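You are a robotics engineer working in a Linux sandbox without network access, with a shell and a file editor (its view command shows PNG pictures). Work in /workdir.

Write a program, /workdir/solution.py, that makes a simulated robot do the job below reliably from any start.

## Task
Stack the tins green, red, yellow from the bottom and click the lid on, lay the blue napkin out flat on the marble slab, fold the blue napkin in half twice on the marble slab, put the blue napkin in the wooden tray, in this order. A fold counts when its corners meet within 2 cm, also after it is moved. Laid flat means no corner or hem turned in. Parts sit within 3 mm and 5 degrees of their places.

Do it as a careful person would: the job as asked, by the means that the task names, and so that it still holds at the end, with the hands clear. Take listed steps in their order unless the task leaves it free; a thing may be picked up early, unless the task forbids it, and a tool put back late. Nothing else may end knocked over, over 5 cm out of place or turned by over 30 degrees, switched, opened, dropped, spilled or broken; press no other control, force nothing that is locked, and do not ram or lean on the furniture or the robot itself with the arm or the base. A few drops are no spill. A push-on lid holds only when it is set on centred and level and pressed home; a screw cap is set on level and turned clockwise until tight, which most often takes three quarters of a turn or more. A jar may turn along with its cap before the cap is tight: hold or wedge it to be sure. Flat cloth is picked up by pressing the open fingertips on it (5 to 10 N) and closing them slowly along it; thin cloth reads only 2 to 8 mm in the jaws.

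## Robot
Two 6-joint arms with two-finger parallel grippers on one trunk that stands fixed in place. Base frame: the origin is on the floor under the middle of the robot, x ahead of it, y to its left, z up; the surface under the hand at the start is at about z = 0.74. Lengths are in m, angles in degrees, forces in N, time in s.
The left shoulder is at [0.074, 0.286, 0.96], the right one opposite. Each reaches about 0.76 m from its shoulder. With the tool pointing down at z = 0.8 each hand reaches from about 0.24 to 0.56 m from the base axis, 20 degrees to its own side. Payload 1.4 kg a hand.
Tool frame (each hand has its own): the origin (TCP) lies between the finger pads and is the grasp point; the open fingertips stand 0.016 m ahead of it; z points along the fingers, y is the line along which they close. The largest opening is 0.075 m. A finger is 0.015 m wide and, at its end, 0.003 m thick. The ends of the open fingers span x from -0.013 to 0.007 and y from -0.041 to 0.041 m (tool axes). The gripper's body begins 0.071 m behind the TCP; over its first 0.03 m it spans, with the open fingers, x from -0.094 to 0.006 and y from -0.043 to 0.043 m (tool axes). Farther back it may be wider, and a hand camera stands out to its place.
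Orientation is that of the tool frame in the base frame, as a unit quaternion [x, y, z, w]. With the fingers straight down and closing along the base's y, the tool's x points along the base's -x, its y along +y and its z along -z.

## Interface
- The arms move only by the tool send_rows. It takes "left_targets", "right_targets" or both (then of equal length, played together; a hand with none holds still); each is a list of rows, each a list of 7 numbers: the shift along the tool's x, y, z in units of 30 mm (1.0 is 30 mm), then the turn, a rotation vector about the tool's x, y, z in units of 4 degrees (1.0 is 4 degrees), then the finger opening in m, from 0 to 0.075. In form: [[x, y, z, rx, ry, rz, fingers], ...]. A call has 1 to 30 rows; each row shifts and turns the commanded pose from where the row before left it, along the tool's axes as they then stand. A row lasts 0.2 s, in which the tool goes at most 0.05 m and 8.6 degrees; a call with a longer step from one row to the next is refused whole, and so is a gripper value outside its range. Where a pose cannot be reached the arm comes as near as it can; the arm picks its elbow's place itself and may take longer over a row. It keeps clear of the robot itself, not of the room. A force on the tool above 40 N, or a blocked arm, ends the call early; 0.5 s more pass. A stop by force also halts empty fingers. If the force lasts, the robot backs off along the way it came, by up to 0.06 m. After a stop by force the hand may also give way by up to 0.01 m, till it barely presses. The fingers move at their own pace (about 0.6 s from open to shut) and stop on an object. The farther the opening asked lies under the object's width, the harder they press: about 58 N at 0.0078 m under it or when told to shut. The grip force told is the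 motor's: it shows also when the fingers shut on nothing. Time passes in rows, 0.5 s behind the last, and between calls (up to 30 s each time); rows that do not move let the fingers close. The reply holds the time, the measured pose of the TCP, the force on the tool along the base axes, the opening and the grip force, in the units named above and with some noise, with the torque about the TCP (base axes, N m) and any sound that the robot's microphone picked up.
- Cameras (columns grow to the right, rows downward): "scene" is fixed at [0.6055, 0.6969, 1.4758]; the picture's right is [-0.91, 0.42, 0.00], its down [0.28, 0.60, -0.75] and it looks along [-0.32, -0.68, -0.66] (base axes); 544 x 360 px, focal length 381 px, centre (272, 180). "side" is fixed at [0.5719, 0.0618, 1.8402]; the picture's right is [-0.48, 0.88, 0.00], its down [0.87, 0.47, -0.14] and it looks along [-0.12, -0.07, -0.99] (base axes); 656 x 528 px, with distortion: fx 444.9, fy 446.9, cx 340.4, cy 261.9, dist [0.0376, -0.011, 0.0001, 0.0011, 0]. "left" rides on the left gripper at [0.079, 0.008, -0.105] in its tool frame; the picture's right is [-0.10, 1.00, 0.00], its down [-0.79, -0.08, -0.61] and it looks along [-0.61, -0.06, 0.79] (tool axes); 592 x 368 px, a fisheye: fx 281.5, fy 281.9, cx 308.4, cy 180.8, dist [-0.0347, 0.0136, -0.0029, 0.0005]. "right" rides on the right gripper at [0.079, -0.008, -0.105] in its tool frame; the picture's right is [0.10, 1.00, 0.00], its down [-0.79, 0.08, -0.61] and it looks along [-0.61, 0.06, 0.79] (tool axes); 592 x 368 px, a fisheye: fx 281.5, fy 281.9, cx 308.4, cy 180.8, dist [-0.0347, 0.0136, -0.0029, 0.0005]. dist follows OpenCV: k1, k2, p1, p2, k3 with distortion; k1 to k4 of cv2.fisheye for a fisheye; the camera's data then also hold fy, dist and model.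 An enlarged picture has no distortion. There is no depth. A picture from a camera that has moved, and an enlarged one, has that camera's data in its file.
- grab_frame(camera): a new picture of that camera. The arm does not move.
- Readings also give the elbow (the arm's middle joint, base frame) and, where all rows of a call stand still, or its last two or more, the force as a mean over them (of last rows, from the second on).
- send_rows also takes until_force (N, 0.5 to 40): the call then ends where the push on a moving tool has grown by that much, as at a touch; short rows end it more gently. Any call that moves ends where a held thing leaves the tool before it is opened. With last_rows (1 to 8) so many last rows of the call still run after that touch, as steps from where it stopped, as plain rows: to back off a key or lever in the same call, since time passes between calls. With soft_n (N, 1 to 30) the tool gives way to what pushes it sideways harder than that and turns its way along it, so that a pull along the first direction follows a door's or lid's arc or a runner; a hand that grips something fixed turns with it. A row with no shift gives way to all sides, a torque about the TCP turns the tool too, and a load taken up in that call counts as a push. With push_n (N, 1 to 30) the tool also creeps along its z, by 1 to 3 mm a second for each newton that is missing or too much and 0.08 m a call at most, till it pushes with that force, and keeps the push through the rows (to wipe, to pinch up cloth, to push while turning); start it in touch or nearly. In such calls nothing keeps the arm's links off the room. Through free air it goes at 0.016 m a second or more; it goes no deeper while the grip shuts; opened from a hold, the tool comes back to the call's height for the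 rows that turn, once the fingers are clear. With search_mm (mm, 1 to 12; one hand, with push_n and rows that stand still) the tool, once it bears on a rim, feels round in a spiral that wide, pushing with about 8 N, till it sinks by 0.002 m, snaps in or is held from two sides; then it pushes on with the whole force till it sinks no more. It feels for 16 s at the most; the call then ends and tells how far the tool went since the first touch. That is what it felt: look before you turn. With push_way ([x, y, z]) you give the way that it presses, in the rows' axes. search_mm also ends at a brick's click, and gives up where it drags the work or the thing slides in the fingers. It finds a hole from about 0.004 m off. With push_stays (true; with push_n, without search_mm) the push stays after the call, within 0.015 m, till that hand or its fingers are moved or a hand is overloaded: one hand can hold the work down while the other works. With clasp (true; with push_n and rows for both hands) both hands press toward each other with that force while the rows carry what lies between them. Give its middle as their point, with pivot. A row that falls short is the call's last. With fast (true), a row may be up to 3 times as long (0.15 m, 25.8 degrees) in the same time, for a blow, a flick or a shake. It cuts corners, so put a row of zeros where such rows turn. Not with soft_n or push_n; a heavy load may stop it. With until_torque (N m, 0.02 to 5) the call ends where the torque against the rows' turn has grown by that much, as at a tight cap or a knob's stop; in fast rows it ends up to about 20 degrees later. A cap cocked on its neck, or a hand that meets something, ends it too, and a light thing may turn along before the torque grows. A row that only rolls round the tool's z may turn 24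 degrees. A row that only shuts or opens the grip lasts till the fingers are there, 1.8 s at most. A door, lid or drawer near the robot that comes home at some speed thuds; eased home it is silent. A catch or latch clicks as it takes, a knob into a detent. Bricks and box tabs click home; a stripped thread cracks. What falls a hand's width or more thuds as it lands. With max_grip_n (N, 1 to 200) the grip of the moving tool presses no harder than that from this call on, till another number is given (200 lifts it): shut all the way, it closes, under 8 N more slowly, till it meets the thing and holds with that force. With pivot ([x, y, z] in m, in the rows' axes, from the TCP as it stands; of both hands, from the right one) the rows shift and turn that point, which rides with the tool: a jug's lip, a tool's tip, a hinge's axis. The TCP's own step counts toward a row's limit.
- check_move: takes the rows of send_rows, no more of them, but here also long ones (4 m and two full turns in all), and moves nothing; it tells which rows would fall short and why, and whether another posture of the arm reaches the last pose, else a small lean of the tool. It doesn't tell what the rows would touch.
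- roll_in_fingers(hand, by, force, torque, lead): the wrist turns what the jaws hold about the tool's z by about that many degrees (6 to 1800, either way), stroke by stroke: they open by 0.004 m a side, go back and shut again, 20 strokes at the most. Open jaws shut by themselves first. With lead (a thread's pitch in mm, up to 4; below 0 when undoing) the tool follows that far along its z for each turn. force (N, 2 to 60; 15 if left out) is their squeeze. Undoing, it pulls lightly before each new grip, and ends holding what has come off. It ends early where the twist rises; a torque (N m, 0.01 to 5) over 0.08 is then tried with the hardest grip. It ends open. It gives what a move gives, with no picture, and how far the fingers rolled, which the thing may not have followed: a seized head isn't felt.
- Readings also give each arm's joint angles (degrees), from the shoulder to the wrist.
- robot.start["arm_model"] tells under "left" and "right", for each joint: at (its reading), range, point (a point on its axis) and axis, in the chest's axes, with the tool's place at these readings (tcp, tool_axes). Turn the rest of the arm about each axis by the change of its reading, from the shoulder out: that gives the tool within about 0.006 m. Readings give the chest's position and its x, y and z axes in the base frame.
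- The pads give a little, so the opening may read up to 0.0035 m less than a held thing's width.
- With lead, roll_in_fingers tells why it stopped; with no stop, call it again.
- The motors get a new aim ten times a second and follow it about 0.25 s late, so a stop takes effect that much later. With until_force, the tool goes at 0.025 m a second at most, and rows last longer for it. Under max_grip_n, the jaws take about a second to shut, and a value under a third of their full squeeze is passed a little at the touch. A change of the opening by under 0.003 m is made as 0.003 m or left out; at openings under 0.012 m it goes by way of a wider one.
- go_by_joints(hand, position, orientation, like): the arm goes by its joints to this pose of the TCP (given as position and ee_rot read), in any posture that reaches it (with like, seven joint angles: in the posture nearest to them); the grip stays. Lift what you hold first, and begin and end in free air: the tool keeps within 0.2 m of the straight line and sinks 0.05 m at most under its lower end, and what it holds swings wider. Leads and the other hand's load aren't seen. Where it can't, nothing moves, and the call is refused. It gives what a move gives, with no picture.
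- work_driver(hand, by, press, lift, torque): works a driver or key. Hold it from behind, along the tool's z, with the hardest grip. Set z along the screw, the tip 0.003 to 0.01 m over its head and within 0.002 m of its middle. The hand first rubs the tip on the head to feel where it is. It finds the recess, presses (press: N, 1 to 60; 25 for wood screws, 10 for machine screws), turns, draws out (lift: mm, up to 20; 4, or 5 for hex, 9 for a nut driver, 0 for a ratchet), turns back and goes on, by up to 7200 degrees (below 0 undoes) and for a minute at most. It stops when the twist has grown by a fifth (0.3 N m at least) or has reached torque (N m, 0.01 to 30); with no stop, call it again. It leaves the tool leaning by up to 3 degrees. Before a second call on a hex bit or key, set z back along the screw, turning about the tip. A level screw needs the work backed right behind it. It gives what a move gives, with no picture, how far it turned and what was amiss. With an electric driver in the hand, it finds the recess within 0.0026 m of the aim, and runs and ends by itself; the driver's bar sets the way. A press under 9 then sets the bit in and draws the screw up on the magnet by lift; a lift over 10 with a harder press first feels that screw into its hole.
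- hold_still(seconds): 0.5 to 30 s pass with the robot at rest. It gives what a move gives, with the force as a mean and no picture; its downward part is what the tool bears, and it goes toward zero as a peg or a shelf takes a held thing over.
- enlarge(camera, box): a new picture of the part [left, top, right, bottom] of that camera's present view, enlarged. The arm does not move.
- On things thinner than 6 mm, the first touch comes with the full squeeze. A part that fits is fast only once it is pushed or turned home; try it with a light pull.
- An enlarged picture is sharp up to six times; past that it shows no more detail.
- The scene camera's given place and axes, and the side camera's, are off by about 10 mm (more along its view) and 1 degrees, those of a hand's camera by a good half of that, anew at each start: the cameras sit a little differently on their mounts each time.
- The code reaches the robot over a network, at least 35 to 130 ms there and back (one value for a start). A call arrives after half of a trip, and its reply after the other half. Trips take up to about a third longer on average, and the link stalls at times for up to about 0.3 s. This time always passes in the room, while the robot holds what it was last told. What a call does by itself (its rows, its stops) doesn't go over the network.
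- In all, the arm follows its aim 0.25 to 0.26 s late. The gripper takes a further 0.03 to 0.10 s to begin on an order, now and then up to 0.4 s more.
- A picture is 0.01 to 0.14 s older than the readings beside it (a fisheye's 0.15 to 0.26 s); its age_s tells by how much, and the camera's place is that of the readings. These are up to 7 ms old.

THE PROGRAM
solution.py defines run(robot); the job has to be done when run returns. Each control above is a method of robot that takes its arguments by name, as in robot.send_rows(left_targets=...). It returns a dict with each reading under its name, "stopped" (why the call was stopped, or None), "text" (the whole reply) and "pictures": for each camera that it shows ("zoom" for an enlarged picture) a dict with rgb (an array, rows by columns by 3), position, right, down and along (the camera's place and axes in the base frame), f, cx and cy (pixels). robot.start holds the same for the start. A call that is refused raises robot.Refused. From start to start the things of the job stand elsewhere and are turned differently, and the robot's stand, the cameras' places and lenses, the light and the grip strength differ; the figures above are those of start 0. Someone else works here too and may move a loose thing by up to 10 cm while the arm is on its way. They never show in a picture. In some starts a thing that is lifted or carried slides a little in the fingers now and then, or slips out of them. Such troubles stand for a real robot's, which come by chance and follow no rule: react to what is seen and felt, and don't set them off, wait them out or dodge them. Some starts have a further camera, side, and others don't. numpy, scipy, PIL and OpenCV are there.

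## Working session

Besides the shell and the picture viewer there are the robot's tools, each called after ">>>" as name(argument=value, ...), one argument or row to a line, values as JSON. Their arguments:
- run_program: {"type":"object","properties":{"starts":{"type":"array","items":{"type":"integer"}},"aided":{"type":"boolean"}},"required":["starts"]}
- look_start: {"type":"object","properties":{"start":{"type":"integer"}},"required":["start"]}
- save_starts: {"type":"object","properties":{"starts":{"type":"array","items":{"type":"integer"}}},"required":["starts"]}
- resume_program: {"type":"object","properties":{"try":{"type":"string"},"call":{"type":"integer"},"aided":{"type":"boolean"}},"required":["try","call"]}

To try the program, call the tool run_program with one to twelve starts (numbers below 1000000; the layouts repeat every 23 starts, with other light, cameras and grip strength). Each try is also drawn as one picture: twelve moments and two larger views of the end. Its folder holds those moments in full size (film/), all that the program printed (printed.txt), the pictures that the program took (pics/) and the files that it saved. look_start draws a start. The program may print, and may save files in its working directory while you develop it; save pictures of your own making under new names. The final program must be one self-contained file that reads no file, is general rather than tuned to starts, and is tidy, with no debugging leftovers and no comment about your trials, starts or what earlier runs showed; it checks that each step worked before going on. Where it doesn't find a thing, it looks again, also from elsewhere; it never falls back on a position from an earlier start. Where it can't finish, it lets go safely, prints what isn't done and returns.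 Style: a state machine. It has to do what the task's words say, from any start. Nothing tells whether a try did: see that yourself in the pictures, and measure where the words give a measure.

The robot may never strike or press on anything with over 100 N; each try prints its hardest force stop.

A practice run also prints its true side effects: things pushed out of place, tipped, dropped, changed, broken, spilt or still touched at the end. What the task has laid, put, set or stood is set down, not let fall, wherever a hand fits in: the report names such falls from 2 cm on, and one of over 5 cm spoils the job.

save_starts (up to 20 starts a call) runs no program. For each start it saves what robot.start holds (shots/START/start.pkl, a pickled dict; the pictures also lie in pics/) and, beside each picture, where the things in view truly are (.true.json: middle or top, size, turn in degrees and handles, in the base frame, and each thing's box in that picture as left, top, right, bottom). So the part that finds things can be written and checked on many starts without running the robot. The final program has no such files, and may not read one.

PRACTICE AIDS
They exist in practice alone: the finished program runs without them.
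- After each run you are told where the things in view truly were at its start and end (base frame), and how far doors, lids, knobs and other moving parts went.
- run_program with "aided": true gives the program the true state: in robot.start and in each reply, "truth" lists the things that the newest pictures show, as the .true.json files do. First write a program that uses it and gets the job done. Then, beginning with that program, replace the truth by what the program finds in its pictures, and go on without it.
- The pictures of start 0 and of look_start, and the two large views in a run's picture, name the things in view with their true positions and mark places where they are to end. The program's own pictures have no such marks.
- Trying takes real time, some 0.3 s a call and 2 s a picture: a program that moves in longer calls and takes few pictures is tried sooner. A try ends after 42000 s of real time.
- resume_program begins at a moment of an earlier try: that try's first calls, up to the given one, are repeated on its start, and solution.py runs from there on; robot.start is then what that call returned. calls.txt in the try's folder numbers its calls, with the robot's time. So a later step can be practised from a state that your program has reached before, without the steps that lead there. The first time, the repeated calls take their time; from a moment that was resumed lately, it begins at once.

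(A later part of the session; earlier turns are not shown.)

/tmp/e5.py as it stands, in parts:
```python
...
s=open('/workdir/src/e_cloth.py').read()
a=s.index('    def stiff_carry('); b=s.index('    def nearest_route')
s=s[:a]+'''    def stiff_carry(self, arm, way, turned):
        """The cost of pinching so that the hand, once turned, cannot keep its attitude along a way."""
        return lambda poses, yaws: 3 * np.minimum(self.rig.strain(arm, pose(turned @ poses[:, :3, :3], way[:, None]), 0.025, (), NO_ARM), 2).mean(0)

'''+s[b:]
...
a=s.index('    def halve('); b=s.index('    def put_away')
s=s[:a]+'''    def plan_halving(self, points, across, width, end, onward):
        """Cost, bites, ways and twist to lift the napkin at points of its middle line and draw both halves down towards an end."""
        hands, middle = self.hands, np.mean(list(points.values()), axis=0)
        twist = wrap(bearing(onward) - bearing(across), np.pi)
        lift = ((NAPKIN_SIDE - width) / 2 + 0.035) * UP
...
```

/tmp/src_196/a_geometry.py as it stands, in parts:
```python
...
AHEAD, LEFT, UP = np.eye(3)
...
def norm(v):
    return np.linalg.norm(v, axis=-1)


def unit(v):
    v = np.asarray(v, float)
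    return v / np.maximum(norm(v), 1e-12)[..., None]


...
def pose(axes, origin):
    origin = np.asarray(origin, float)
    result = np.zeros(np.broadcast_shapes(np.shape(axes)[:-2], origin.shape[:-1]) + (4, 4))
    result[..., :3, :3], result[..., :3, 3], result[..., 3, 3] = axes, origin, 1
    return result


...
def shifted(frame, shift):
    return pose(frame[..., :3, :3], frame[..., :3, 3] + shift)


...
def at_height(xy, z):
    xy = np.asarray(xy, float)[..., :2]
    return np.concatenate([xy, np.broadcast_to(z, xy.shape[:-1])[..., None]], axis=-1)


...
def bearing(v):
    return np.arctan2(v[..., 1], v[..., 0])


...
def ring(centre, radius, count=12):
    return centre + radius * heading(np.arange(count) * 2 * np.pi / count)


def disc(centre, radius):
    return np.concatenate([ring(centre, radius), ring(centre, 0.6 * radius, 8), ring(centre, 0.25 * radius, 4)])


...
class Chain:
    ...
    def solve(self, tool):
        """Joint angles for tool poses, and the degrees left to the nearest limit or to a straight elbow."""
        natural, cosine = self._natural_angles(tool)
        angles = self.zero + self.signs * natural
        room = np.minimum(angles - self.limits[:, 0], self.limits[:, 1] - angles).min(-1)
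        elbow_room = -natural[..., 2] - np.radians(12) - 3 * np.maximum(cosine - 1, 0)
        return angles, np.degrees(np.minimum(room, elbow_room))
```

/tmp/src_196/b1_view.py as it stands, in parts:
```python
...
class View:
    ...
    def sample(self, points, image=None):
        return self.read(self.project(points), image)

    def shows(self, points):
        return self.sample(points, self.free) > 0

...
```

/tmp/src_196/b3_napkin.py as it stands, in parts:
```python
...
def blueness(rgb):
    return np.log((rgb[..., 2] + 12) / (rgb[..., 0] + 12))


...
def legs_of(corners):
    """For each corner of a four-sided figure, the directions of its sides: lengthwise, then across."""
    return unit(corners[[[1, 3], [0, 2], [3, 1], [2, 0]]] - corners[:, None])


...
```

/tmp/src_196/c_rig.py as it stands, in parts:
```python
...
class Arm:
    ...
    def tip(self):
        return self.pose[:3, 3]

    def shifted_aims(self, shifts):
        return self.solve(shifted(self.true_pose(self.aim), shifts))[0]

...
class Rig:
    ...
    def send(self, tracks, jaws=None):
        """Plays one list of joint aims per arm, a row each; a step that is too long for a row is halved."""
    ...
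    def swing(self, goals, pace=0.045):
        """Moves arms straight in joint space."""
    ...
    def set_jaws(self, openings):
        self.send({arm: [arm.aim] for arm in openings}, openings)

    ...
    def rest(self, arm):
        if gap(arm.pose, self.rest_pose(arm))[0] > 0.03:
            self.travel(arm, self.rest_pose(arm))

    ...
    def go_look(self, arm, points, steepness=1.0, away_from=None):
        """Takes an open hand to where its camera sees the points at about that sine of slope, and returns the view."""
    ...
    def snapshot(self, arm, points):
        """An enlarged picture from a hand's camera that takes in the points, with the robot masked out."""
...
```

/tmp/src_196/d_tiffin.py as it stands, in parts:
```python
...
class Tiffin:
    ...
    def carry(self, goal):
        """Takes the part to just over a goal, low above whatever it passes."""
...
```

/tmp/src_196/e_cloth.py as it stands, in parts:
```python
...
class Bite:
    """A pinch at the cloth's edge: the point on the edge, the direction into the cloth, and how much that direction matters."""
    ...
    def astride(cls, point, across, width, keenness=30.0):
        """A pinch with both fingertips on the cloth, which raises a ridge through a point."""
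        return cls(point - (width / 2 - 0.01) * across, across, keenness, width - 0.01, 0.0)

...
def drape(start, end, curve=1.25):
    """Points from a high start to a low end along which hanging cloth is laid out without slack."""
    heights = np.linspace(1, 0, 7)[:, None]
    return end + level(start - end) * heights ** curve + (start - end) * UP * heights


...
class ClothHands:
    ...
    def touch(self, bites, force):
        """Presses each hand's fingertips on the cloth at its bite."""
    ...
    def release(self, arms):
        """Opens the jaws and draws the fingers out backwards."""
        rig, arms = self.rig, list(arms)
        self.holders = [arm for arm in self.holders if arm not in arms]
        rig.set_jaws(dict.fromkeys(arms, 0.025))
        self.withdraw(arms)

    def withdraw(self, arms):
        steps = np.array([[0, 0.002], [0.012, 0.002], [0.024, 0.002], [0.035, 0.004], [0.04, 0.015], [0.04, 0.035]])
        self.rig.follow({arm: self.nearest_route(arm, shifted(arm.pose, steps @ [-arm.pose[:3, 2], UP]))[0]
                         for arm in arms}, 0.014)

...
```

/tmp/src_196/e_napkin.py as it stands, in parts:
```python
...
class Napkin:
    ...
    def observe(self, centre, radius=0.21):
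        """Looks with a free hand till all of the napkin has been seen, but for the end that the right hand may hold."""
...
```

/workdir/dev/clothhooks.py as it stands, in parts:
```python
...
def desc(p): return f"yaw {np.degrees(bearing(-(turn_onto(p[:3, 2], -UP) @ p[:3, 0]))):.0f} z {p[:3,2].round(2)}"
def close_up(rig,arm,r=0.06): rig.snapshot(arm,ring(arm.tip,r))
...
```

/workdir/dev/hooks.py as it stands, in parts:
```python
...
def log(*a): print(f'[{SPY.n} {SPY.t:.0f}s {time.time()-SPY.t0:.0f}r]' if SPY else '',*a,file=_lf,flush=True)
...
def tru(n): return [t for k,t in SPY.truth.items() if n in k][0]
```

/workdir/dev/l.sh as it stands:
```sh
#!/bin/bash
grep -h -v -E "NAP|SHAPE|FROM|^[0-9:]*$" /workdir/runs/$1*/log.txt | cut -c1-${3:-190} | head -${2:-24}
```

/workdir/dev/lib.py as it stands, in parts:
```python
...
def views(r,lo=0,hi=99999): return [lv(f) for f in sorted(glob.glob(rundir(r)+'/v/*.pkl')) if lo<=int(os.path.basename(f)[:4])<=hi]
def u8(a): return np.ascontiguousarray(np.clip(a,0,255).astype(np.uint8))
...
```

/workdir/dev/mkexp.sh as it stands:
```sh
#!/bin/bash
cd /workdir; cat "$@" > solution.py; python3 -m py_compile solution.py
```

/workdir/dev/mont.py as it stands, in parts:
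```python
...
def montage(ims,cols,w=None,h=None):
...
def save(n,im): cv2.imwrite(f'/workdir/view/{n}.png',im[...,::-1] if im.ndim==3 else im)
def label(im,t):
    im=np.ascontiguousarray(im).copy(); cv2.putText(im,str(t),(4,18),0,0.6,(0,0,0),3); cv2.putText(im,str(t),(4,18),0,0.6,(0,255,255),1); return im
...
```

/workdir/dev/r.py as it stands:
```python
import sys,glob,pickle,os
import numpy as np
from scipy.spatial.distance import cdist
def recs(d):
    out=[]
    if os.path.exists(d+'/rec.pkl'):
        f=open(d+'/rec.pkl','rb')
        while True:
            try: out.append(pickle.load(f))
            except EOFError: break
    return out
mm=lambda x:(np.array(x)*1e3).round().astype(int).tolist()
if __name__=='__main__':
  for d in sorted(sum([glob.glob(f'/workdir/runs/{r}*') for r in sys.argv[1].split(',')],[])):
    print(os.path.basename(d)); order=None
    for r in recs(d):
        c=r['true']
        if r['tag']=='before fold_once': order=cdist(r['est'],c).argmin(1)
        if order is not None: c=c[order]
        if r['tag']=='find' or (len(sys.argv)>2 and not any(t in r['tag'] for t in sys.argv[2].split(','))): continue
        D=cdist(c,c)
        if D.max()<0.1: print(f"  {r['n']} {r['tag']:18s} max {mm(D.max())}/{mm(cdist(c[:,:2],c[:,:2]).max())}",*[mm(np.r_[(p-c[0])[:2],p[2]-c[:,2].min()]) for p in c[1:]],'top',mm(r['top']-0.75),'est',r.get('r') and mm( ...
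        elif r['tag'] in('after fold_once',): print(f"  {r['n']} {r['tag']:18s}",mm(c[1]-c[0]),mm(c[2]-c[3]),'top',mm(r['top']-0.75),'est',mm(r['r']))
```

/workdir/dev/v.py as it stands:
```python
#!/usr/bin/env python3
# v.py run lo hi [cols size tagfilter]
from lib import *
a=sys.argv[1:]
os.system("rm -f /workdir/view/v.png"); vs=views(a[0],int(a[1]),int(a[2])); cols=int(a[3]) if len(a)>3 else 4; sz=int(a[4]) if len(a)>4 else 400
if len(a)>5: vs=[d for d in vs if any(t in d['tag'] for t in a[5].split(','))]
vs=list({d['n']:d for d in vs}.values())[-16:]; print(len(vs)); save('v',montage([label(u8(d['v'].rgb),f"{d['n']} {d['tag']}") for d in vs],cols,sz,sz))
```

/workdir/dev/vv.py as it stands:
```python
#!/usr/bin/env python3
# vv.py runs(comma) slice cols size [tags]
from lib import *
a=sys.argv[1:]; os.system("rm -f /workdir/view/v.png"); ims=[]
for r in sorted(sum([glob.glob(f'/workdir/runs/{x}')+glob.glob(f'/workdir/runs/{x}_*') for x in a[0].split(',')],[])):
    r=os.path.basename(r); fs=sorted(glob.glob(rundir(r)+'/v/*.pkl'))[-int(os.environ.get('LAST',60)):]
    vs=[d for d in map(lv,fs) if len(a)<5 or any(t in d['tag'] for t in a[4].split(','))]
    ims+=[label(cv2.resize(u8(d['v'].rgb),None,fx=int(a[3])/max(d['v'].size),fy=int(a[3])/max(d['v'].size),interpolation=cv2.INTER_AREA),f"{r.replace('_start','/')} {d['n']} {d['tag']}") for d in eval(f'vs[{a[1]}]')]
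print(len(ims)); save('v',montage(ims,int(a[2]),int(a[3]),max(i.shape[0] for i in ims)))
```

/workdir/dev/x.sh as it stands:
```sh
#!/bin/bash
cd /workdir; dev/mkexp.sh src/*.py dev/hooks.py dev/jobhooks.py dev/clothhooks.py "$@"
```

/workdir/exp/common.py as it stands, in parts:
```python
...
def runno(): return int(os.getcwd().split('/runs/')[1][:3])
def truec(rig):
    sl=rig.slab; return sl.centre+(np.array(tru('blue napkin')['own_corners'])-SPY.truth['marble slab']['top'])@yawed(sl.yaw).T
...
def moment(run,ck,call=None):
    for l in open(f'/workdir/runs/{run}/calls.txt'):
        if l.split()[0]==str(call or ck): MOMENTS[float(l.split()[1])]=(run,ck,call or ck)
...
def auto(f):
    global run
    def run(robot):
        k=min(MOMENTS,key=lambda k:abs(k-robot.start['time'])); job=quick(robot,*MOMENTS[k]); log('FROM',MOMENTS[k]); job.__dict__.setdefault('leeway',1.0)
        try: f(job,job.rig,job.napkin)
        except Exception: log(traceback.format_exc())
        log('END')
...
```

View /workdir/view/v.png

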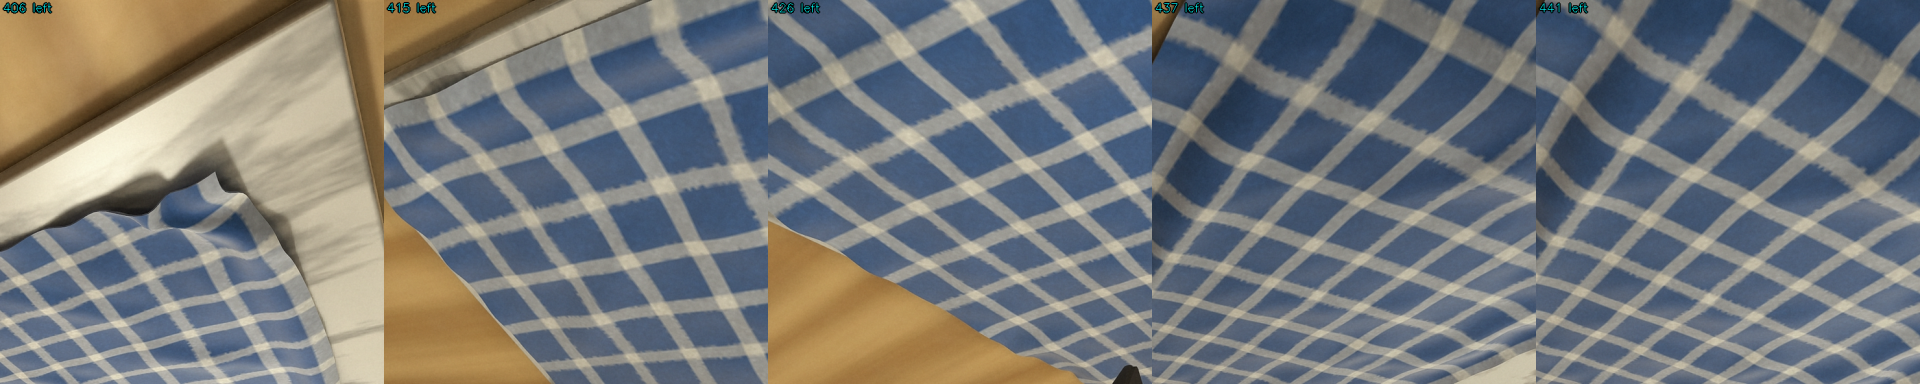

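```bash
cd /workdir/dev; cat > f1c.py <<'EOF'
from r import *
rows=[]
for d in sorted(sum([glob.glob(f'/workdir/runs/{r}*') for r in sys.argv[1].split(',')],[])):
    for r in recs(d):
        c=r['true']
        if r['tag']=='before fold_once':
            order=cdist(r['est'],c).argmin(1); b=c[order]; e=r['est']; n0=r['n']
        if r['tag']=='after fold_once':
            c=c[order]; S=lambda q:np.linalg.norm((np.roll(q,-1,0)-q)[:,:2],axis=1); s=S(b)
            al=(b[2:].sum(0)-b[:2].sum(0))*[1,1,0]; al/=np.linalg.norm(al)
            for k,(i,j) in enumerate(((1,0),(2,3))):
                rows.append((mm(s[2*k]),mm(S(e)[2*k]),mm((c[i]-c[j])[0]),'| y pred',mm((b[i]-b[j])@al),mm((e[i]-e[j])@al),'got',mm((c[i]-c[j])[1]),'z',mm(b[[i,j],2]-.751),mm((c[i]-c[j])[2]),d[-2:],n0))
rows.sort()
for r in rows: print(*r)
y=np.array([r[4:6]+r[7:8] for r in rows]); print(np.corrcoef(y.T).round(2),np.std(y[:,2]-y[:,0]),np.std(y[:,2]-y[:,1]))
EOF
python3 f1c.py 155
```

```text
277 302 15 | y pred -4 4 got -13 z [-1, -1] -10 53 700
284 301 -23 | y pred -22 -8 got -18 z [7, -1] 8 53 700
286 306 -9 | y pred -19 -25 got -11 z [8, -1] 3 48 820
291 301 -8 | y pred 13 10 got 21 z [12, 1] 11 48 696
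292 307 2 | y pred -34 -30 got -33 z [16, 0] 18 64 878
296 297 15 | y pred 6 2 got 9 z [-1, -1] -10 56 735
296 303 -5 | y pred 24 12 got 27 z [5, 23] 18 48 696
297 299 -12 | y pred -16 -20 got -12 z [-1, -1] -13 53 403
297 306 32 | y pred -7 -4 got 0 z [12, -1] 11 56 590
297 312 1 | y pred 23 15 got 13 z [24, -1] 11 55 848
297 314 16 | y pred -14 -15 got -7 z [13, -1] 21 56 994
298 301 -14 | y pred 11 6 got 20 z [7, 0] 2 50 730
299 302 -29 | y pred -2 -4 got 1 z [14, 6] 16 56 994
299 305 8 | y pred -16 -18 got -39 z [-1, 6] 0 53 403
299 306 -9 | y pred -18 -12 got -13 z [14, 0] 15 57 907
300 314 -7 | y pred -12 -19 got -13 z [0, 0] -1 46 505
301 296 20 | y pred -4 -4 got 6 z [6, 3] -5 56 590
301 300 -6 | y pred -6 -4 got 0 z [12, 7] 13 50 550
301 305 18 | y pred -4 -3 got 4 z [4, -1] -7 56 735
302 298 -15 | y pred -20 -18 got -8 z [1, -1] -9 48 820
302 299 1 | y pred -18 -15 got -16 z [2, 7] -2 64 878
302 302 -9 | y pred 7 6 got 22 z [0, 0] -12 59 725
302 303 -4 | y pred -13 -16 got -11 z [0, 3] 1 50 338
302 303 2 | y pred -17 -15 got -7 z [0, 4] 1 46 964
302 304 -4 | y pred 13 16 got 9 z [-1, 2] 0 55 848
303 300 -15 | y pred -22 -12 got -31 z [0, 6] -10 57 625
303 300 -4 | y pred 1 4 got 2 z [-1, 3] 2 56 397
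303 304 -3 | y pred 1 -4 got 3 z [-1, -1] -1 56 397
303 305 -1 | y pred 10 11 got 15 z [5, 0] 2 50 730
303 306 -18 | y pred -11 -12 got 4 z [2, 0] -8 50 550
303 316 6 | y pred -8 -7 got -24 z [0, 10] 0 57 625
304 311 -5 | y pred 6 9 got 8 z [0, 1] 1 64 496
305 300 -4 | y pred -16 -15 got -11 z [2, 0] 4 50 338
305 313 2 | y pred -19 -17 got -4 z [8, 10] 19 57 907
306 311 -17 | y pred -1 -7 got 12 z [7, -1] 9 48 362
306 311 2 | y pred 6 3 got 15 z [0, 6] 3 59 725
307 309 2 | y pred 0 1 got 1 z [3, 1] 3 55 556
308 306 -14 | y pred -4 -5 got -8 z [0, 1] 2 46 505
308 308 -10 | y pred 4 0 got 9 z [5, -1] 3 48 480
309 305 1 | y pred 9 1 got 4 z [-1, -1] 0 55 426
309 309 -2 | y pred 13 5 got 16 z [18, 0] 19 57 336
309 312 20 | y pred 8 7 got 16 z [0, 0] -7 64 496
309 319 4 | y pred -1 0 got 7 z [8, -1] 8 48 480
310 307 12 | y pred -15 -12 got -38 z [4, 0] 10 46 964
310 308 4 | y pred -7 -8 got -5 z [-1, 1] 0 55 556
310 312 0 | y pred 3 10 got 2 z [4, -1] 3 55 426
311 311 0 | y pred 3 -3 got 0 z [1, 0] 1 57 336
311 314 -1 | y pred 1 -4 got 11 z [0, 0] 1 59 363
313 310 17 | y pred -5 -7 got 9 z [0, 4] 0 59 363
313 315 1 | y pred -7 -2 got 5 z [-1, -1] 0 48 362
[[1.   0.92 0.83]
 [0.92 1.   0.74]
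 [0.83 0.74 1.  ]] 8.526406042407316 10.20619419764292
```

```bash
cd /workdir && cp exp/k.py /tmp/k_iron.py && cat > exp/k.py <<'EOF'
moment('201_start53',437,463)
def pairs(n):
    rig=n.rig; c=truec(rig); co=n.cloth.corners; out=[]
    for i in(1,2):
        p=c[np.argsort(norm(c-co[i]))[:2]]; out.append(p[np.argsort(p[:,2])])
    return np.array(out)
def st(n,i,tag):
    rig=n.rig; co=n.cloth.corners; p=co[i]+0.03*legs_of(co)[i].sum(0); rig.rest(rig.right); rig.go_look(rig.left,disc(p,0.09),0.9)
    P=pairs(n); log('NOTE',tag,mm(P[:,1]-P[:,0]),'low',mm(P[:,0]-rig.slab.centre),'top',mm(tru('blue napkin')['top_z']-0.75)); return P
def nip(n,arm,edge,inward,e,dip=4,force=6):
    h,rig=n.hands,n.rig; gap=e+0.008; bite=Bite(edge+0.016*inward,inward,30.0,gap-0.01,np.radians(dip))
    h.touch({arm:bite},force); close_up(rig,arm,0.04)
    openings=np.linspace(gap,0.0125,4)[1:]
    rig.send({arm:arm.shifted_aims(-0.7*(gap-openings)[:,None]*inward)},{arm:openings}); close_up(rig,arm,0.04); log('open',arm.opening,desc(arm.pose))
    rig.swing({arm: arm.solve(shifted(arm.pose, 0.002 * UP))[0]}, 0.015); h.withdraw([arm])
def f(job,rig,n):
    n.observe(n.lane,0.2); L=legs_of(n.cloth.corners)
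    P=st(n,1,'start')
    for k in range(2):
        e=(P[0,1]-P[0,0])@L[1][0]; nip(n,rig.left,P[0,0]+0.02*L[1][1],L[1][0],max(e,0.014),4+3*k); P=st(n,1,'nipped')
auto(f)
EOF
dev/x.sh exp/common.py exp/k.py; tail -2 runs/201_start53/calls.txt
```

```text
462 753.7 s enlarge
463 753.8 s enlarge
```

>>> resume_program(
  try="201_start53",
  call=463,
  aided=true,
)

```text
start 53: the program ran to its end; ended at 796 s after 38 calls; force stops 0; side effects: none; picture: runs/203_start53/film.png
truly, at the start (base frame, m): green tiffin tin middle [0.336, 0.523, 0.763], turned 39.0 degrees; red tiffin tin middle [0.386, 0.044, 0.763], turned -122.0 degrees; yellow tiffin tin middle [0.346, 0.654, 0.763], turned -77.0 degrees; tiffin lid middle [0.442, -0.085, 0.754], turned 172.0 degrees; blue napkin middle [0.638, 0.003, 0.763], its own corners [[0.634, 0.024, 0.741], [0.712, -0.054, 0.741], [0.673, 0.046, 0.741], [0.528, 0.056, 0.742]], 17% lying open; marble slab top [0.46, 0.29, 0.75], turned -90.0 degrees; lunch tray top [0.53, 0.602, 0.745], turned -90.0 degrees; wooden tray middle [0.53, 0.602, 0.751], turned -90.0 degrees
truly, at the end (base frame, m): green tiffin tin middle [0.337, 0.524, 0.763], turned 39.0 degrees; red tiffin tin middle [0.337, 0.525, 0.803], turned -51.0 degrees; yellow tiffin tin middle [0.337, 0.525, 0.843], turned -74.0 degrees; tiffin lid middle [0.337, 0.525, 0.874], turned -116.0 degrees; blue napkin middle [0.391, 0.29, 0.753], its own corners [[0.458, 0.453, 0.758], [0.448, 0.446, 0.752], [0.462, 0.135, 0.753], [0.476, 0.141, 0.751]], 50% lying open; marble slab top [0.46, 0.29, 0.75], turned -90.0 degrees; lunch tray top [0.53, 0.602, 0.745], turned -90.0 degrees
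```

```bash
cd /workdir; dev/l.sh 203 30; cd dev; python3 v.py 203_start53 0 999 4 480
```

```text
[469 760s 7r]   seen f 2 share 0.53 hem [0.311] open 0.5
[472 762s 10r] NOTE start [[-17, -8, 6], [10, 7, 6]] low [[17, -148, 1], [-12, 156, 2]] top 19
[481 774s 40r] open 0.0115 yaw -89 z [-0.09  0.01 -1.  ]
[486 781s 51r] NOTE nipped [[-13, -7, 2], [10, 7, 6]] low [[16, -149, 1], [-12, 156, 2]] top 19
[496 790s 76r] open 0.0118 yaw -90 z [-0.13  0.   -0.99]
[501 796s 84r] NOTE nipped [[-14, -6, 2], [10, 7, 6]] low [[16, -149, 1], [-12, 156, 2]] top 19
[501 796s 84r] END
9
```

View /workdir/view/v.png

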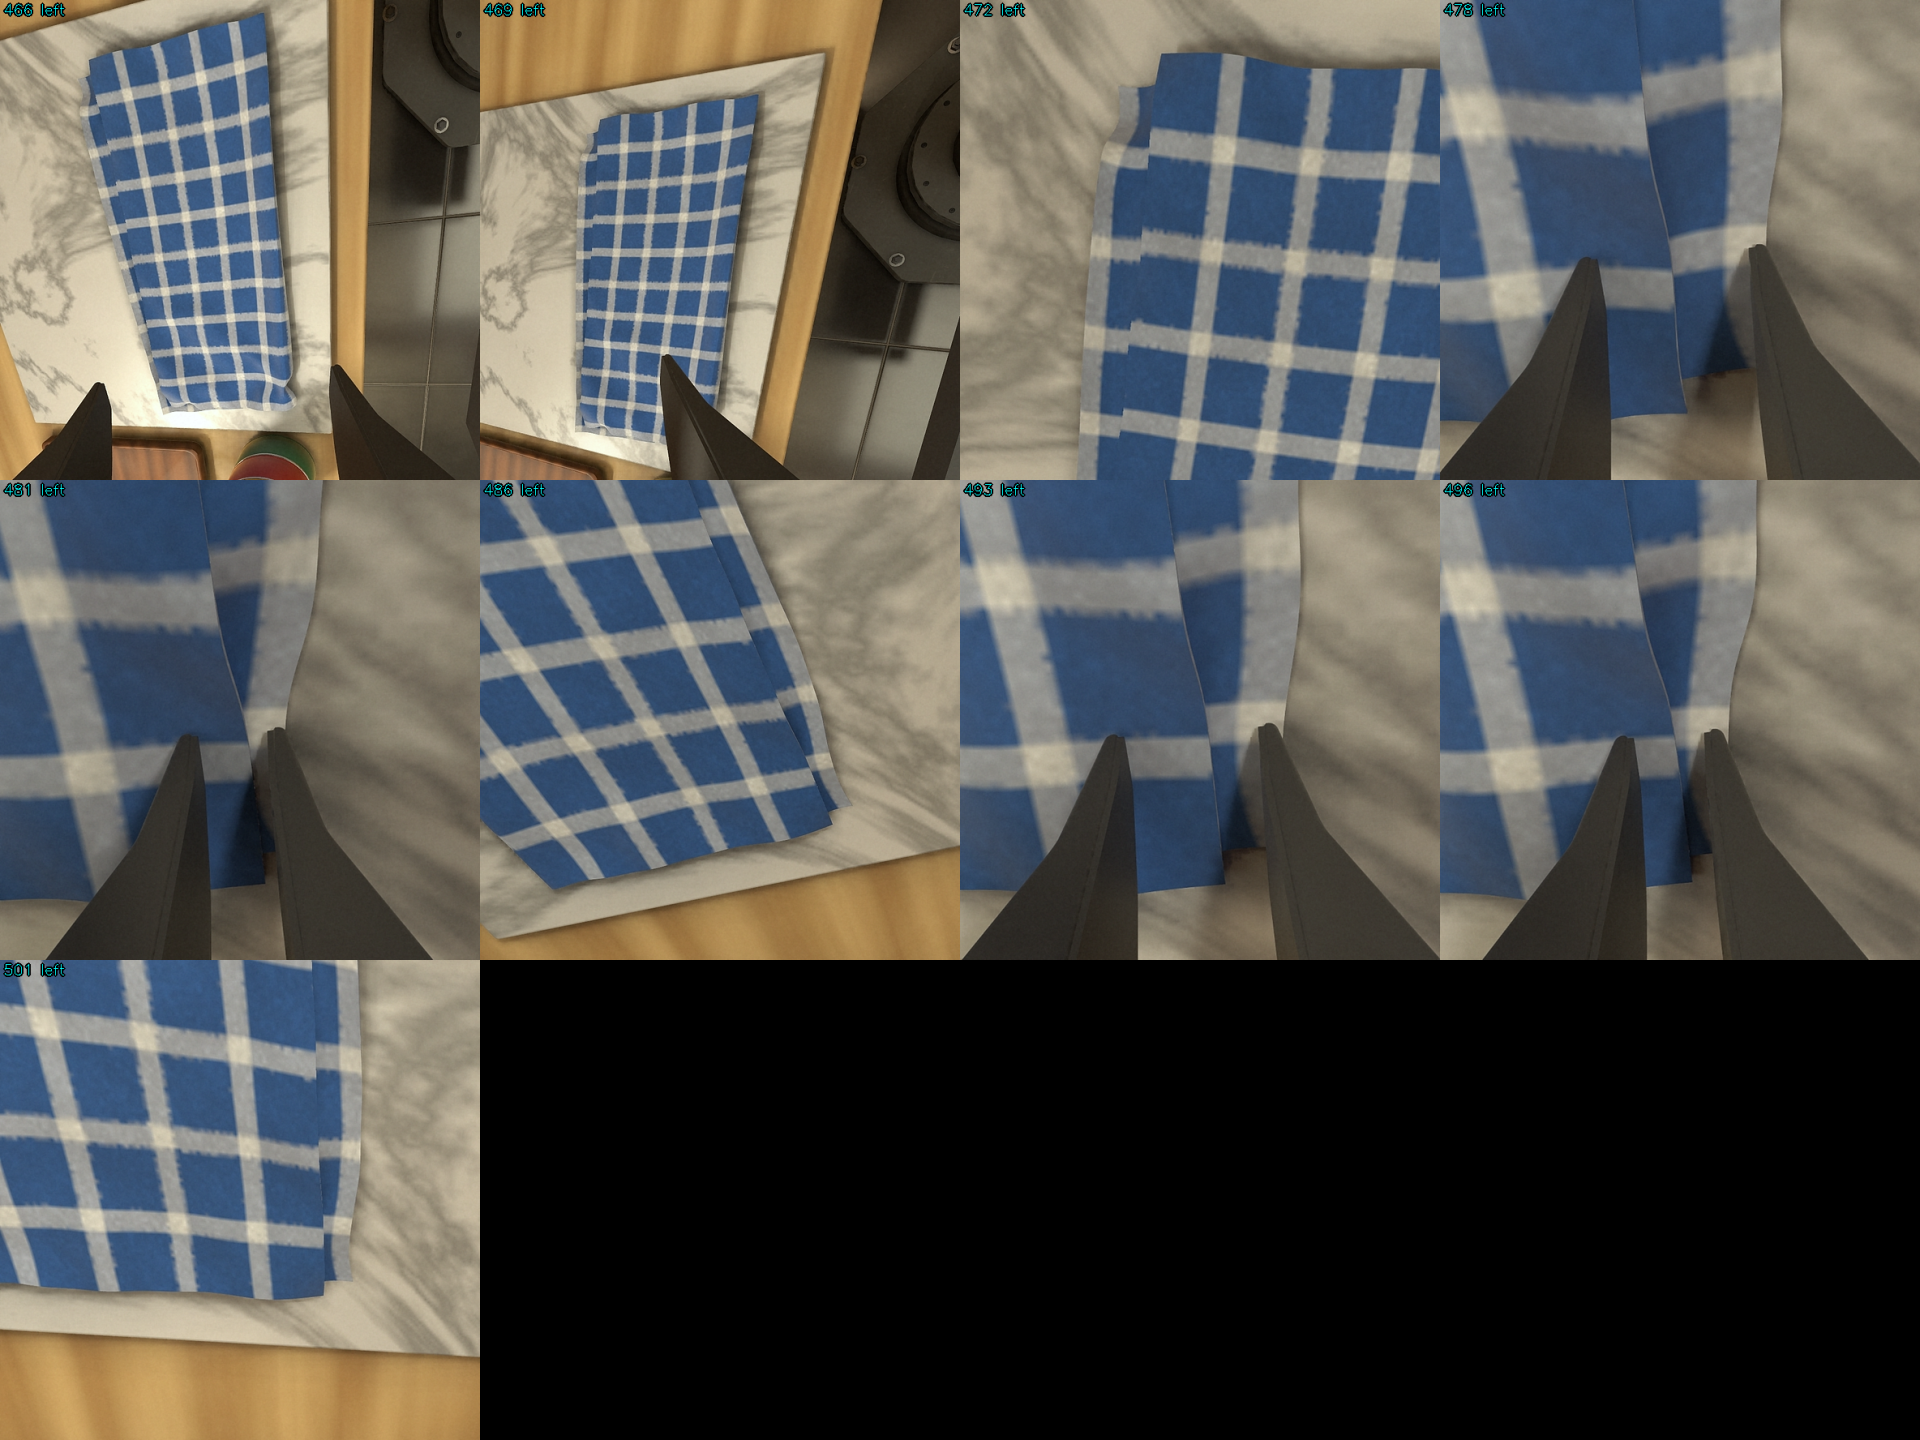

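```bash
cd /workdir/dev; cat lib.py; cat > t_ridge.py <<'EOF'
from lib import *
ims=[]
for run,n,errs in [(55,426,(0,1)),(56,397,(-4,-3)),(59,363,(17,-1)),(64,496,(-5,20)),(56,590,(20,32)),(56,735,(15,18)),(50,550,(-6,-18)),(46,505,(-14,-7)),(48,820,(-9,-15))]:
    vs=[d for d in views(f'155_start{run}',n+1,n+22) if d['tag'] in('left','right')][:2]
    ims+=[label(u8(d['v'].rgb),f"{run} {d['n']} {d['tag']} err {errs[d['tag']=='left']}") for d in vs]
save('v',montage(ims,6,320,320))
EOF
python3 t_ridge.py
```

```text
import sys,glob,pickle,os
sys.path.insert(0,'/workdir/dev')
from mont import *
for _f in sorted(glob.glob('/workdir/src/*.py')): exec(compile(open(_f).read(),_f,'exec'))
np.set_printoptions(precision=4, suppress=True, linewidth=180)
def lv(f):
    d=pickle.load(open(f,'rb')); v=View.__new__(View); v.__dict__=d['view']; v.rgb=v.rgb.astype(np.float32); d['v']=v; v.__dict__.setdefault('glare',225)
    if 'slab' in d: d['slab']=Square(**d['slab'])
    return d
def rundir(r): return sorted(glob.glob(f'/workdir/runs/{r}')+glob.glob(f'/workdir/runs/{r}_*'))[0]
def views(r,lo=0,hi=99999): return [lv(f) for f in sorted(glob.glob(rundir(r)+'/v/*.pkl')) if lo<=int(os.path.basename(f)[:4])<=hi]
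def u8(a): return np.ascontiguousarray(np.clip(a,0,255).astype(np.uint8))
def ck(run,n=None):
    class U(pickle.Unpickler):
        def persistent_load(s,name): return globals()[name]
    fs=sorted(glob.glob(rundir(run)+'/ck/*.pkl'))
    return U(open(fs[-1] if n is None else f'{rundir(run)}/ck/{n:04d}.pkl','rb')).load()
import json
def things(s): 
    T={}
    for f in glob.glob(f'/workdir/shots/{s}/pics/*.true.json'): T.update({t['name']:t for t in json.load(open(f))['things']})
    return T
class FakeRobot:
    def __init__(s,n): s.start=load(n)
def fake(n):
    rig=Rig(FakeRobot(n)); T=things(n); rig.slab=Square(np.array(T['marble slab']['top']),0.0,SLAB_SIDE)
    g=np.array(T['green tiffin tin']['centre']); rig.posts['lid']=(at_height(g,0.871),0.045); rig.posts['knob']=(at_height(g,0.888),0.013)
    return rig,T
```

View /workdir/view/v.png

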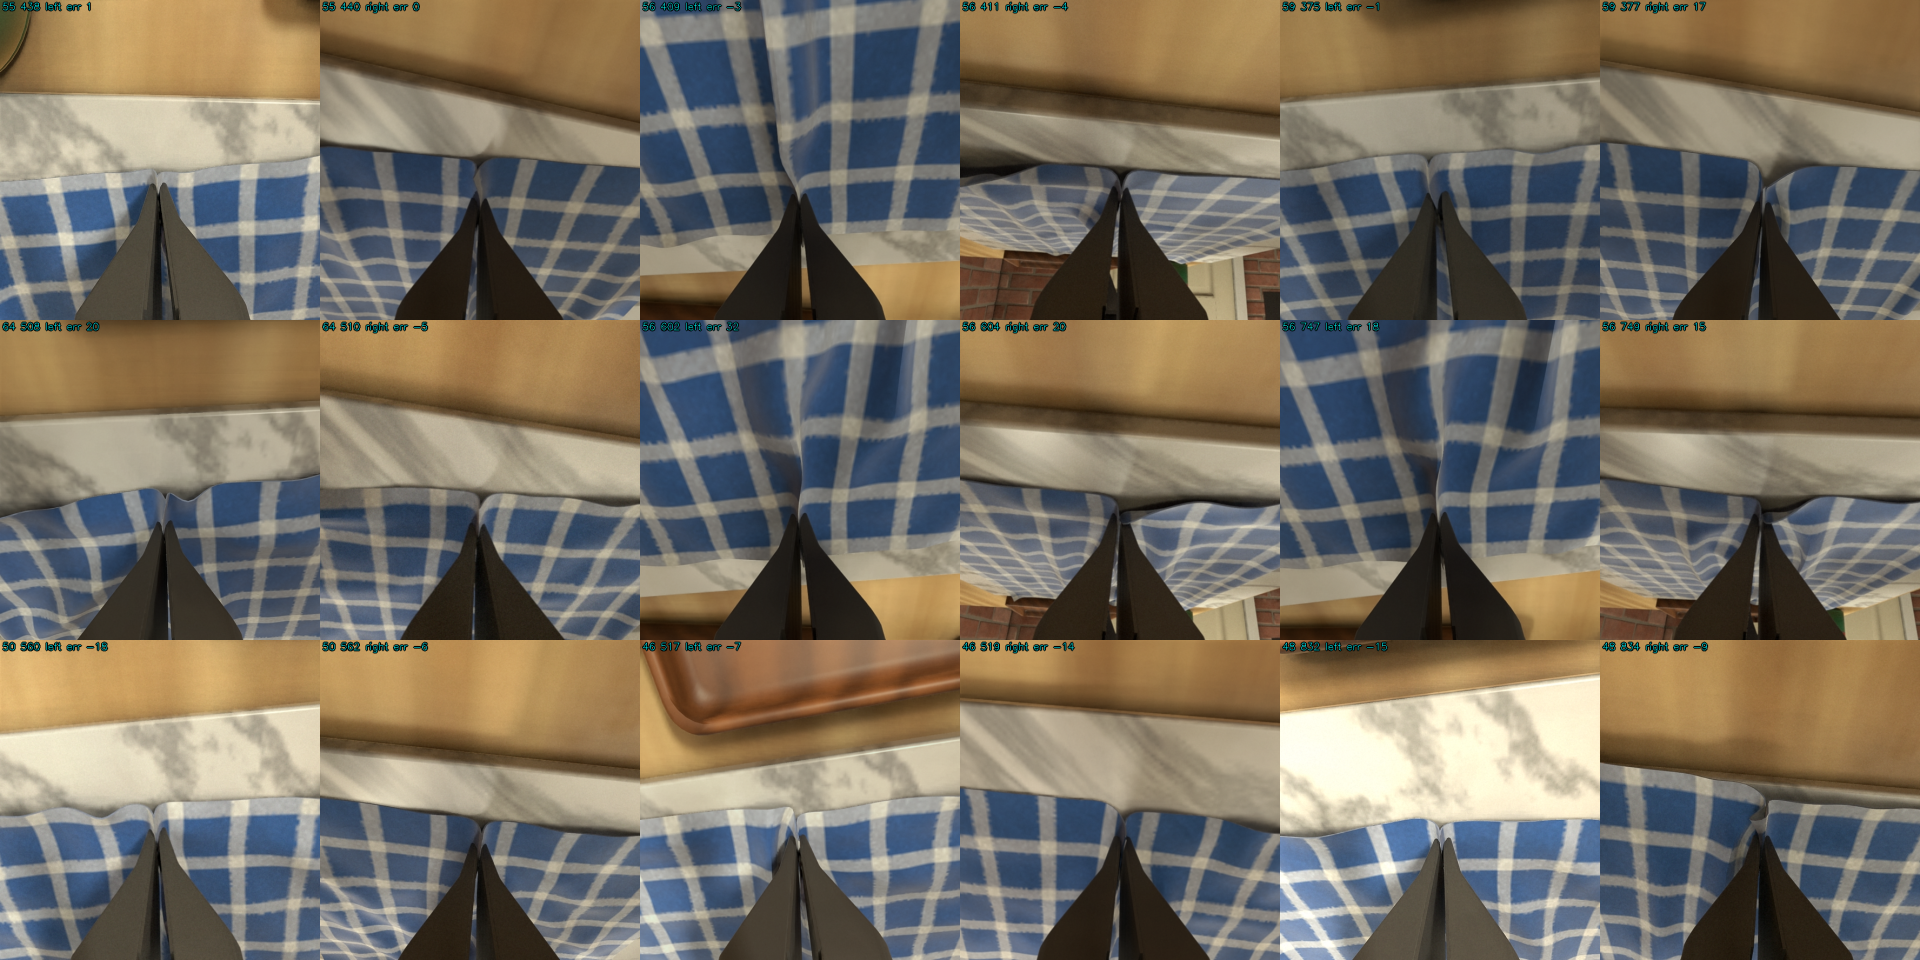

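```bash
cd /workdir && cp exp/k.py /tmp/k_nip.py && grep -n "NAPKIN_SIDE =\|FOLD_TOL" src/*.py && cat > exp/k.py <<'EOF'
moment('099_start15',295); moment('155_start53',403)
def stripe_near(views,point,across,lo=-20,hi=20):
    s=np.arange(-31,31)/1000; P=point+s[:,None,None]*across+np.arange(lo,hi)[:,None]/1000*np.cross(UP,across)
    t=np.select([v.shows(P) for v in views],[np.clip(blueness(v.sample(P)),-0.18,0.3) for v in views],np.nan)
    t=np.nan_to_num(np.nanmean(t,1)-np.nanmean(t))
    return np.angle(-t@np.exp(2j*np.pi*s/0.031))/2/np.pi*0.031
def fold(self,offs,width,lift,part=0.3,inset=0.02,force=7):
    rig, hands, corners = self.rig, self.hands, self.cloth.corners; views=self.cloth.views
    order=cdist(corners,truec(rig)).argmin(1)
    middle, along = corners.mean(0), unit(corners[2:].sum(0) - corners[:2].sum(0)); across=np.cross(along,UP)
    hem=[np.median(np.select([v.shows(P) for v in views],[blueness(v.sample(P)) for v in views])) for P in[(self.cloth.outline+0.004*self.cloth.inward)[self.cloth.inward@across*s>0.9] for s in(1,-1)]]
    sign=np.sign(hem[1]-hem[0]); sides = {rig.left: (0.159-inset) * LEFT, rig.right: -(0.159-inset) * LEFT}
    P={arm:middle+0.97*side[1]*along for arm,side in sides.items()}
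    d={arm:stripe_near(views,P[arm]+0.004*sign*across,across) for arm in P}
    log('NOTE hem',np.round(hem,2),'row-middle',mm(list(d.values())))
    top = self.lane + [0.19, 0, 0.16]
    rise = np.array([at_height(0.6 * middle + 0.4 * top, top[2] - 0.01), top])
    descent = np.r_[drape(top - 0.02 * UP, self.lane + [-0.055, 0, 0.015], 1.1), [self.lane + [-0.06, 0, 0.013]]]
    bites={arm: Bite.astride(P[arm]+(d[arm]+o)*across, across, width) for arm,o in zip(P,offs)}
    hands.touch(bites,force)
    for arm in P:
        v=rig.snapshot(arm,ring(arm.tip,0.05)); s=int(np.sign(arm.pose[:3,0]@along))
        log('NOTE touch',arm.name,'by plan',mm((arm.tip-P[arm])@across-d[arm]),'by close-up',mm(-stripe_near([v],at_height(arm.tip,middle[2]+0.002)+0.004*sign*across,across,*sorted([10*s,22*s]))),desc(arm.pose))
    pressed = {arm: [arm.aim] * 5 for arm in bites}; hands.holders += bites
    rig.send(pressed, {arm: width*np.linspace(1,part,6)[1:] for arm in bites})
    for arm in P: close_up(rig,arm,0.05)
    if lift: rig.send({arm: [arm.solve(shifted(arm.pose, lift * UP))[0]] * 2 for arm in bites})
    rig.set_jaws(dict.fromkeys(bites, 0.0)); log('z',[mm(a.tip[2]-middle[2]) for a in P])
    for arm in P: close_up(rig,arm,0.05)
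    hands.carry({arm: [arm.tip + 0.05 * UP, *rise + side] for arm, side in sides.items()}, np.pi / 2 - bearing(along))
    hands.carry({arm: descent + side for arm, side in sides.items()}, 0.0, 0.6)
    hands.release(sides); self.observe(self.lane, 0.2); c=truec(rig)[order]
    log('NOTE result left',mm(c[2]-c[3]),'right',mm(c[1]-c[0]),'top',mm(tru('blue napkin')['top_z']-0.75))
V={204:((0,0),0.04,0.005),205:((0.006,-0.006),0.04,0.005),206:((0,0),0.04,0.0)}
def f(job,rig,n): n.observe(n.cloth.centre,0.23); fold(n,*V[runno()])
auto(f)
EOF
dev/x.sh exp/common.py exp/k.py
```

```text
src/a_geometry.py:33:NAPKIN_SIDE, FOLD_TOLERANCE = 0.31, 0.013
src/f_job.py:88:        self.folds = 1 if self.napkin.fold_once() <= FOLD_TOLERANCE else 0
src/f_job.py:96:        self.folds = 2 if self.napkin.fold_twice() <= FOLD_TOLERANCE else 0
```

>>> resume_program(
  try="155_start53",
  call=403,
  aided=true,
)

```text
start 53: the program ran to its end; ended at 719 s after 39 calls; force stops 0; side effects: none; picture: runs/204_start53/film.png
truly, at the start (base frame, m): green tiffin tin middle [0.336, 0.523, 0.763], turned 39.0 degrees; red tiffin tin middle [0.386, 0.044, 0.763], turned -122.0 degrees; yellow tiffin tin middle [0.346, 0.654, 0.763], turned -77.0 degrees; tiffin lid middle [0.442, -0.085, 0.754], turned 172.0 degrees; blue napkin middle [0.638, 0.003, 0.763], its own corners [[0.634, 0.024, 0.741], [0.712, -0.054, 0.741], [0.673, 0.046, 0.741], [0.528, 0.056, 0.742]], 17% lying open; marble slab top [0.46, 0.29, 0.75], turned -90.0 degrees; lunch tray top [0.53, 0.602, 0.745], turned -90.0 degrees; wooden tray middle [0.53, 0.602, 0.751], turned -90.0 degrees
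truly, at the end (base frame, m): green tiffin tin middle [0.337, 0.524, 0.763], turned 39.0 degrees; red tiffin tin middle [0.337, 0.525, 0.803], turned -51.0 degrees; yellow tiffin tin middle [0.337, 0.525, 0.843], turned -74.0 degrees; tiffin lid middle [0.337, 0.525, 0.874], turned -116.0 degrees; blue napkin middle [0.383, 0.288, 0.753], its own corners [[0.436, 0.457, 0.757], [0.455, 0.435, 0.751], [0.451, 0.125, 0.751], [0.463, 0.145, 0.751]], 49% lying open; marble slab top [0.46, 0.29, 0.75], turned -90.0 degrees; lunch tray top [0.53, 0.602, 0.745], turned -90.0 degrees; wooden tray middle [0.53, 0.602, 0.751], turned -90.0 degrees
solution.py:2445: RuntimeWarning: Mean of empty slice
  t=np.nan_to_num(np.nanmean(t,1)-np.nanmean(t))
```

>>> resume_program(
  try="155_start53",
  call=403,
  aided=true,
)

```text
start 53: the program ran to its end; ended at 719 s after 41 calls; force stops 0; side effects: none; picture: runs/205_start53/film.png
truly, at the start (base frame, m): green tiffin tin middle [0.336, 0.523, 0.763], turned 39.0 degrees; red tiffin tin middle [0.386, 0.044, 0.763], turned -122.0 degrees; yellow tiffin tin middle [0.346, 0.654, 0.763], turned -77.0 degrees; tiffin lid middle [0.442, -0.085, 0.754], turned 172.0 degrees; blue napkin middle [0.638, 0.003, 0.763], its own corners [[0.634, 0.024, 0.741], [0.712, -0.054, 0.741], [0.673, 0.046, 0.741], [0.528, 0.056, 0.742]], 17% lying open; marble slab top [0.46, 0.29, 0.75], turned -90.0 degrees; lunch tray top [0.53, 0.602, 0.745], turned -90.0 degrees; wooden tray middle [0.53, 0.602, 0.751], turned -90.0 degrees
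truly, at the end (base frame, m): green tiffin tin middle [0.337, 0.524, 0.763], turned 39.0 degrees; red tiffin tin middle [0.337, 0.525, 0.803], turned -51.0 degrees; yellow tiffin tin middle [0.337, 0.525, 0.843], turned -74.0 degrees; tiffin lid middle [0.337, 0.525, 0.874], turned -116.0 degrees; blue napkin middle [0.391, 0.292, 0.754], its own corners [[0.455, 0.449, 0.765], [0.444, 0.449, 0.753], [0.473, 0.144, 0.751], [0.466, 0.139, 0.751]], 49% lying open; marble slab top [0.46, 0.29, 0.75], turned -90.0 degrees; lunch tray top [0.53, 0.602, 0.745], turned -90.0 degrees; wooden tray middle [0.53, 0.602, 0.751], turned -90.0 degrees
```

```bash
cd /workdir; dev/l.sh 204 30; dev/l.sh 205; cd dev; python3 vv.py 204,205 2:9 7 274
```

```text
[409 661s 6r]   seen f 2 share 1.01 hem [0.306] open 0.95
[409 661s 6r] NOTE hem [-0.02  0.46] row-middle [-4, -4]
[417 676s 25r] NOTE touch left by plan 0 by close-up 1 yaw 91 z [-0.  0. -1.]
[419 677s 30r] NOTE touch right by plan -1 by close-up 2 yaw 90 z [-0.    0.66 -0.75]
[426 688s 68r]   shut [1.8, 2.2]
[426 688s 68r] z [2, 9]
[433 701s 117r]   release at [1.8, 2.0]
[442 719s 139r]   seen fold 2 share 0.52 hem [0.315] open 0.49
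[442 719s 139r] NOTE result left [19, -22, -6] right [-12, -20, 0] top 23
[442 719s 139r] END
[409 661s 6r]   seen f 2 share 1.01 hem [0.301] open 0.95
[409 661s 6r] NOTE hem [-0.02  0.47] row-middle [-4, -4]
[419 677s 26r] NOTE touch left by plan 5 by close-up 6 yaw 91 z [-0.   -0.01 -1.  ]
[421 678s 30r] NOTE touch right by plan -7 by close-up -4 yaw 90 z [-0.    0.67 -0.75]
[428 690s 73r]   shut [2.2, 1.8]
[428 690s 73r] z [2, 9]
[435 702s 123r]   release at [2.2, 1.8]
[444 719s 143r]   seen fold 2 share 0.52 hem [0.32] open 0.49
[444 719s 143r] NOTE result left [-11, 0, -12] right [7, 5, 0] top 24
[444 719s 143r] END
14
```

View /workdir/view/v.png

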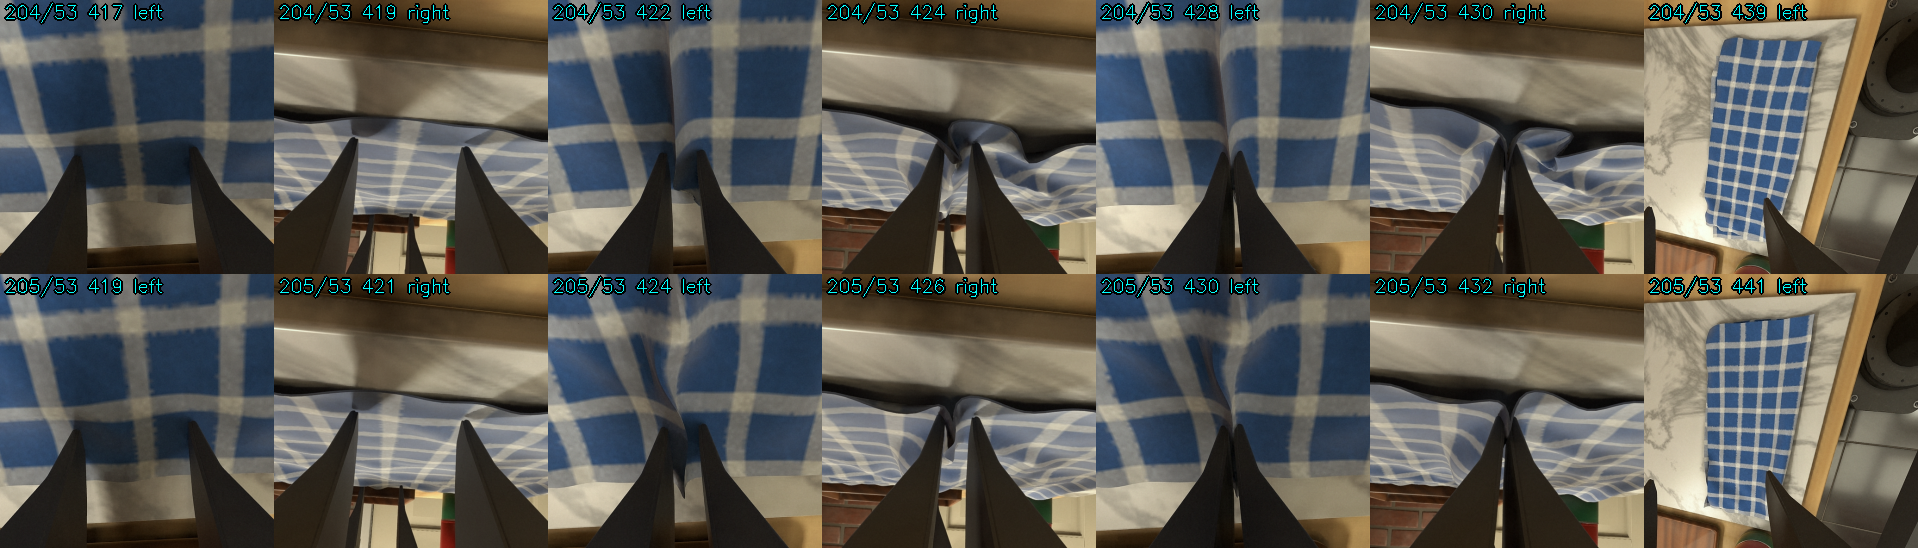

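```bash
cd /workdir/dev; python3 vv.py 204,205 8:10 4 480; cp ../view/v.png ../view/v1.png; ls ../runs/204_start53/film | head -20
```

```text
4
00_656s.png
01_656s.png
02_656s.png
03_691s.png
04_691s.png
05_691s.png
06_691s.png
07_691s.png
08_691s.png
09_719s.png
10_719s.png
11_719s.png
```

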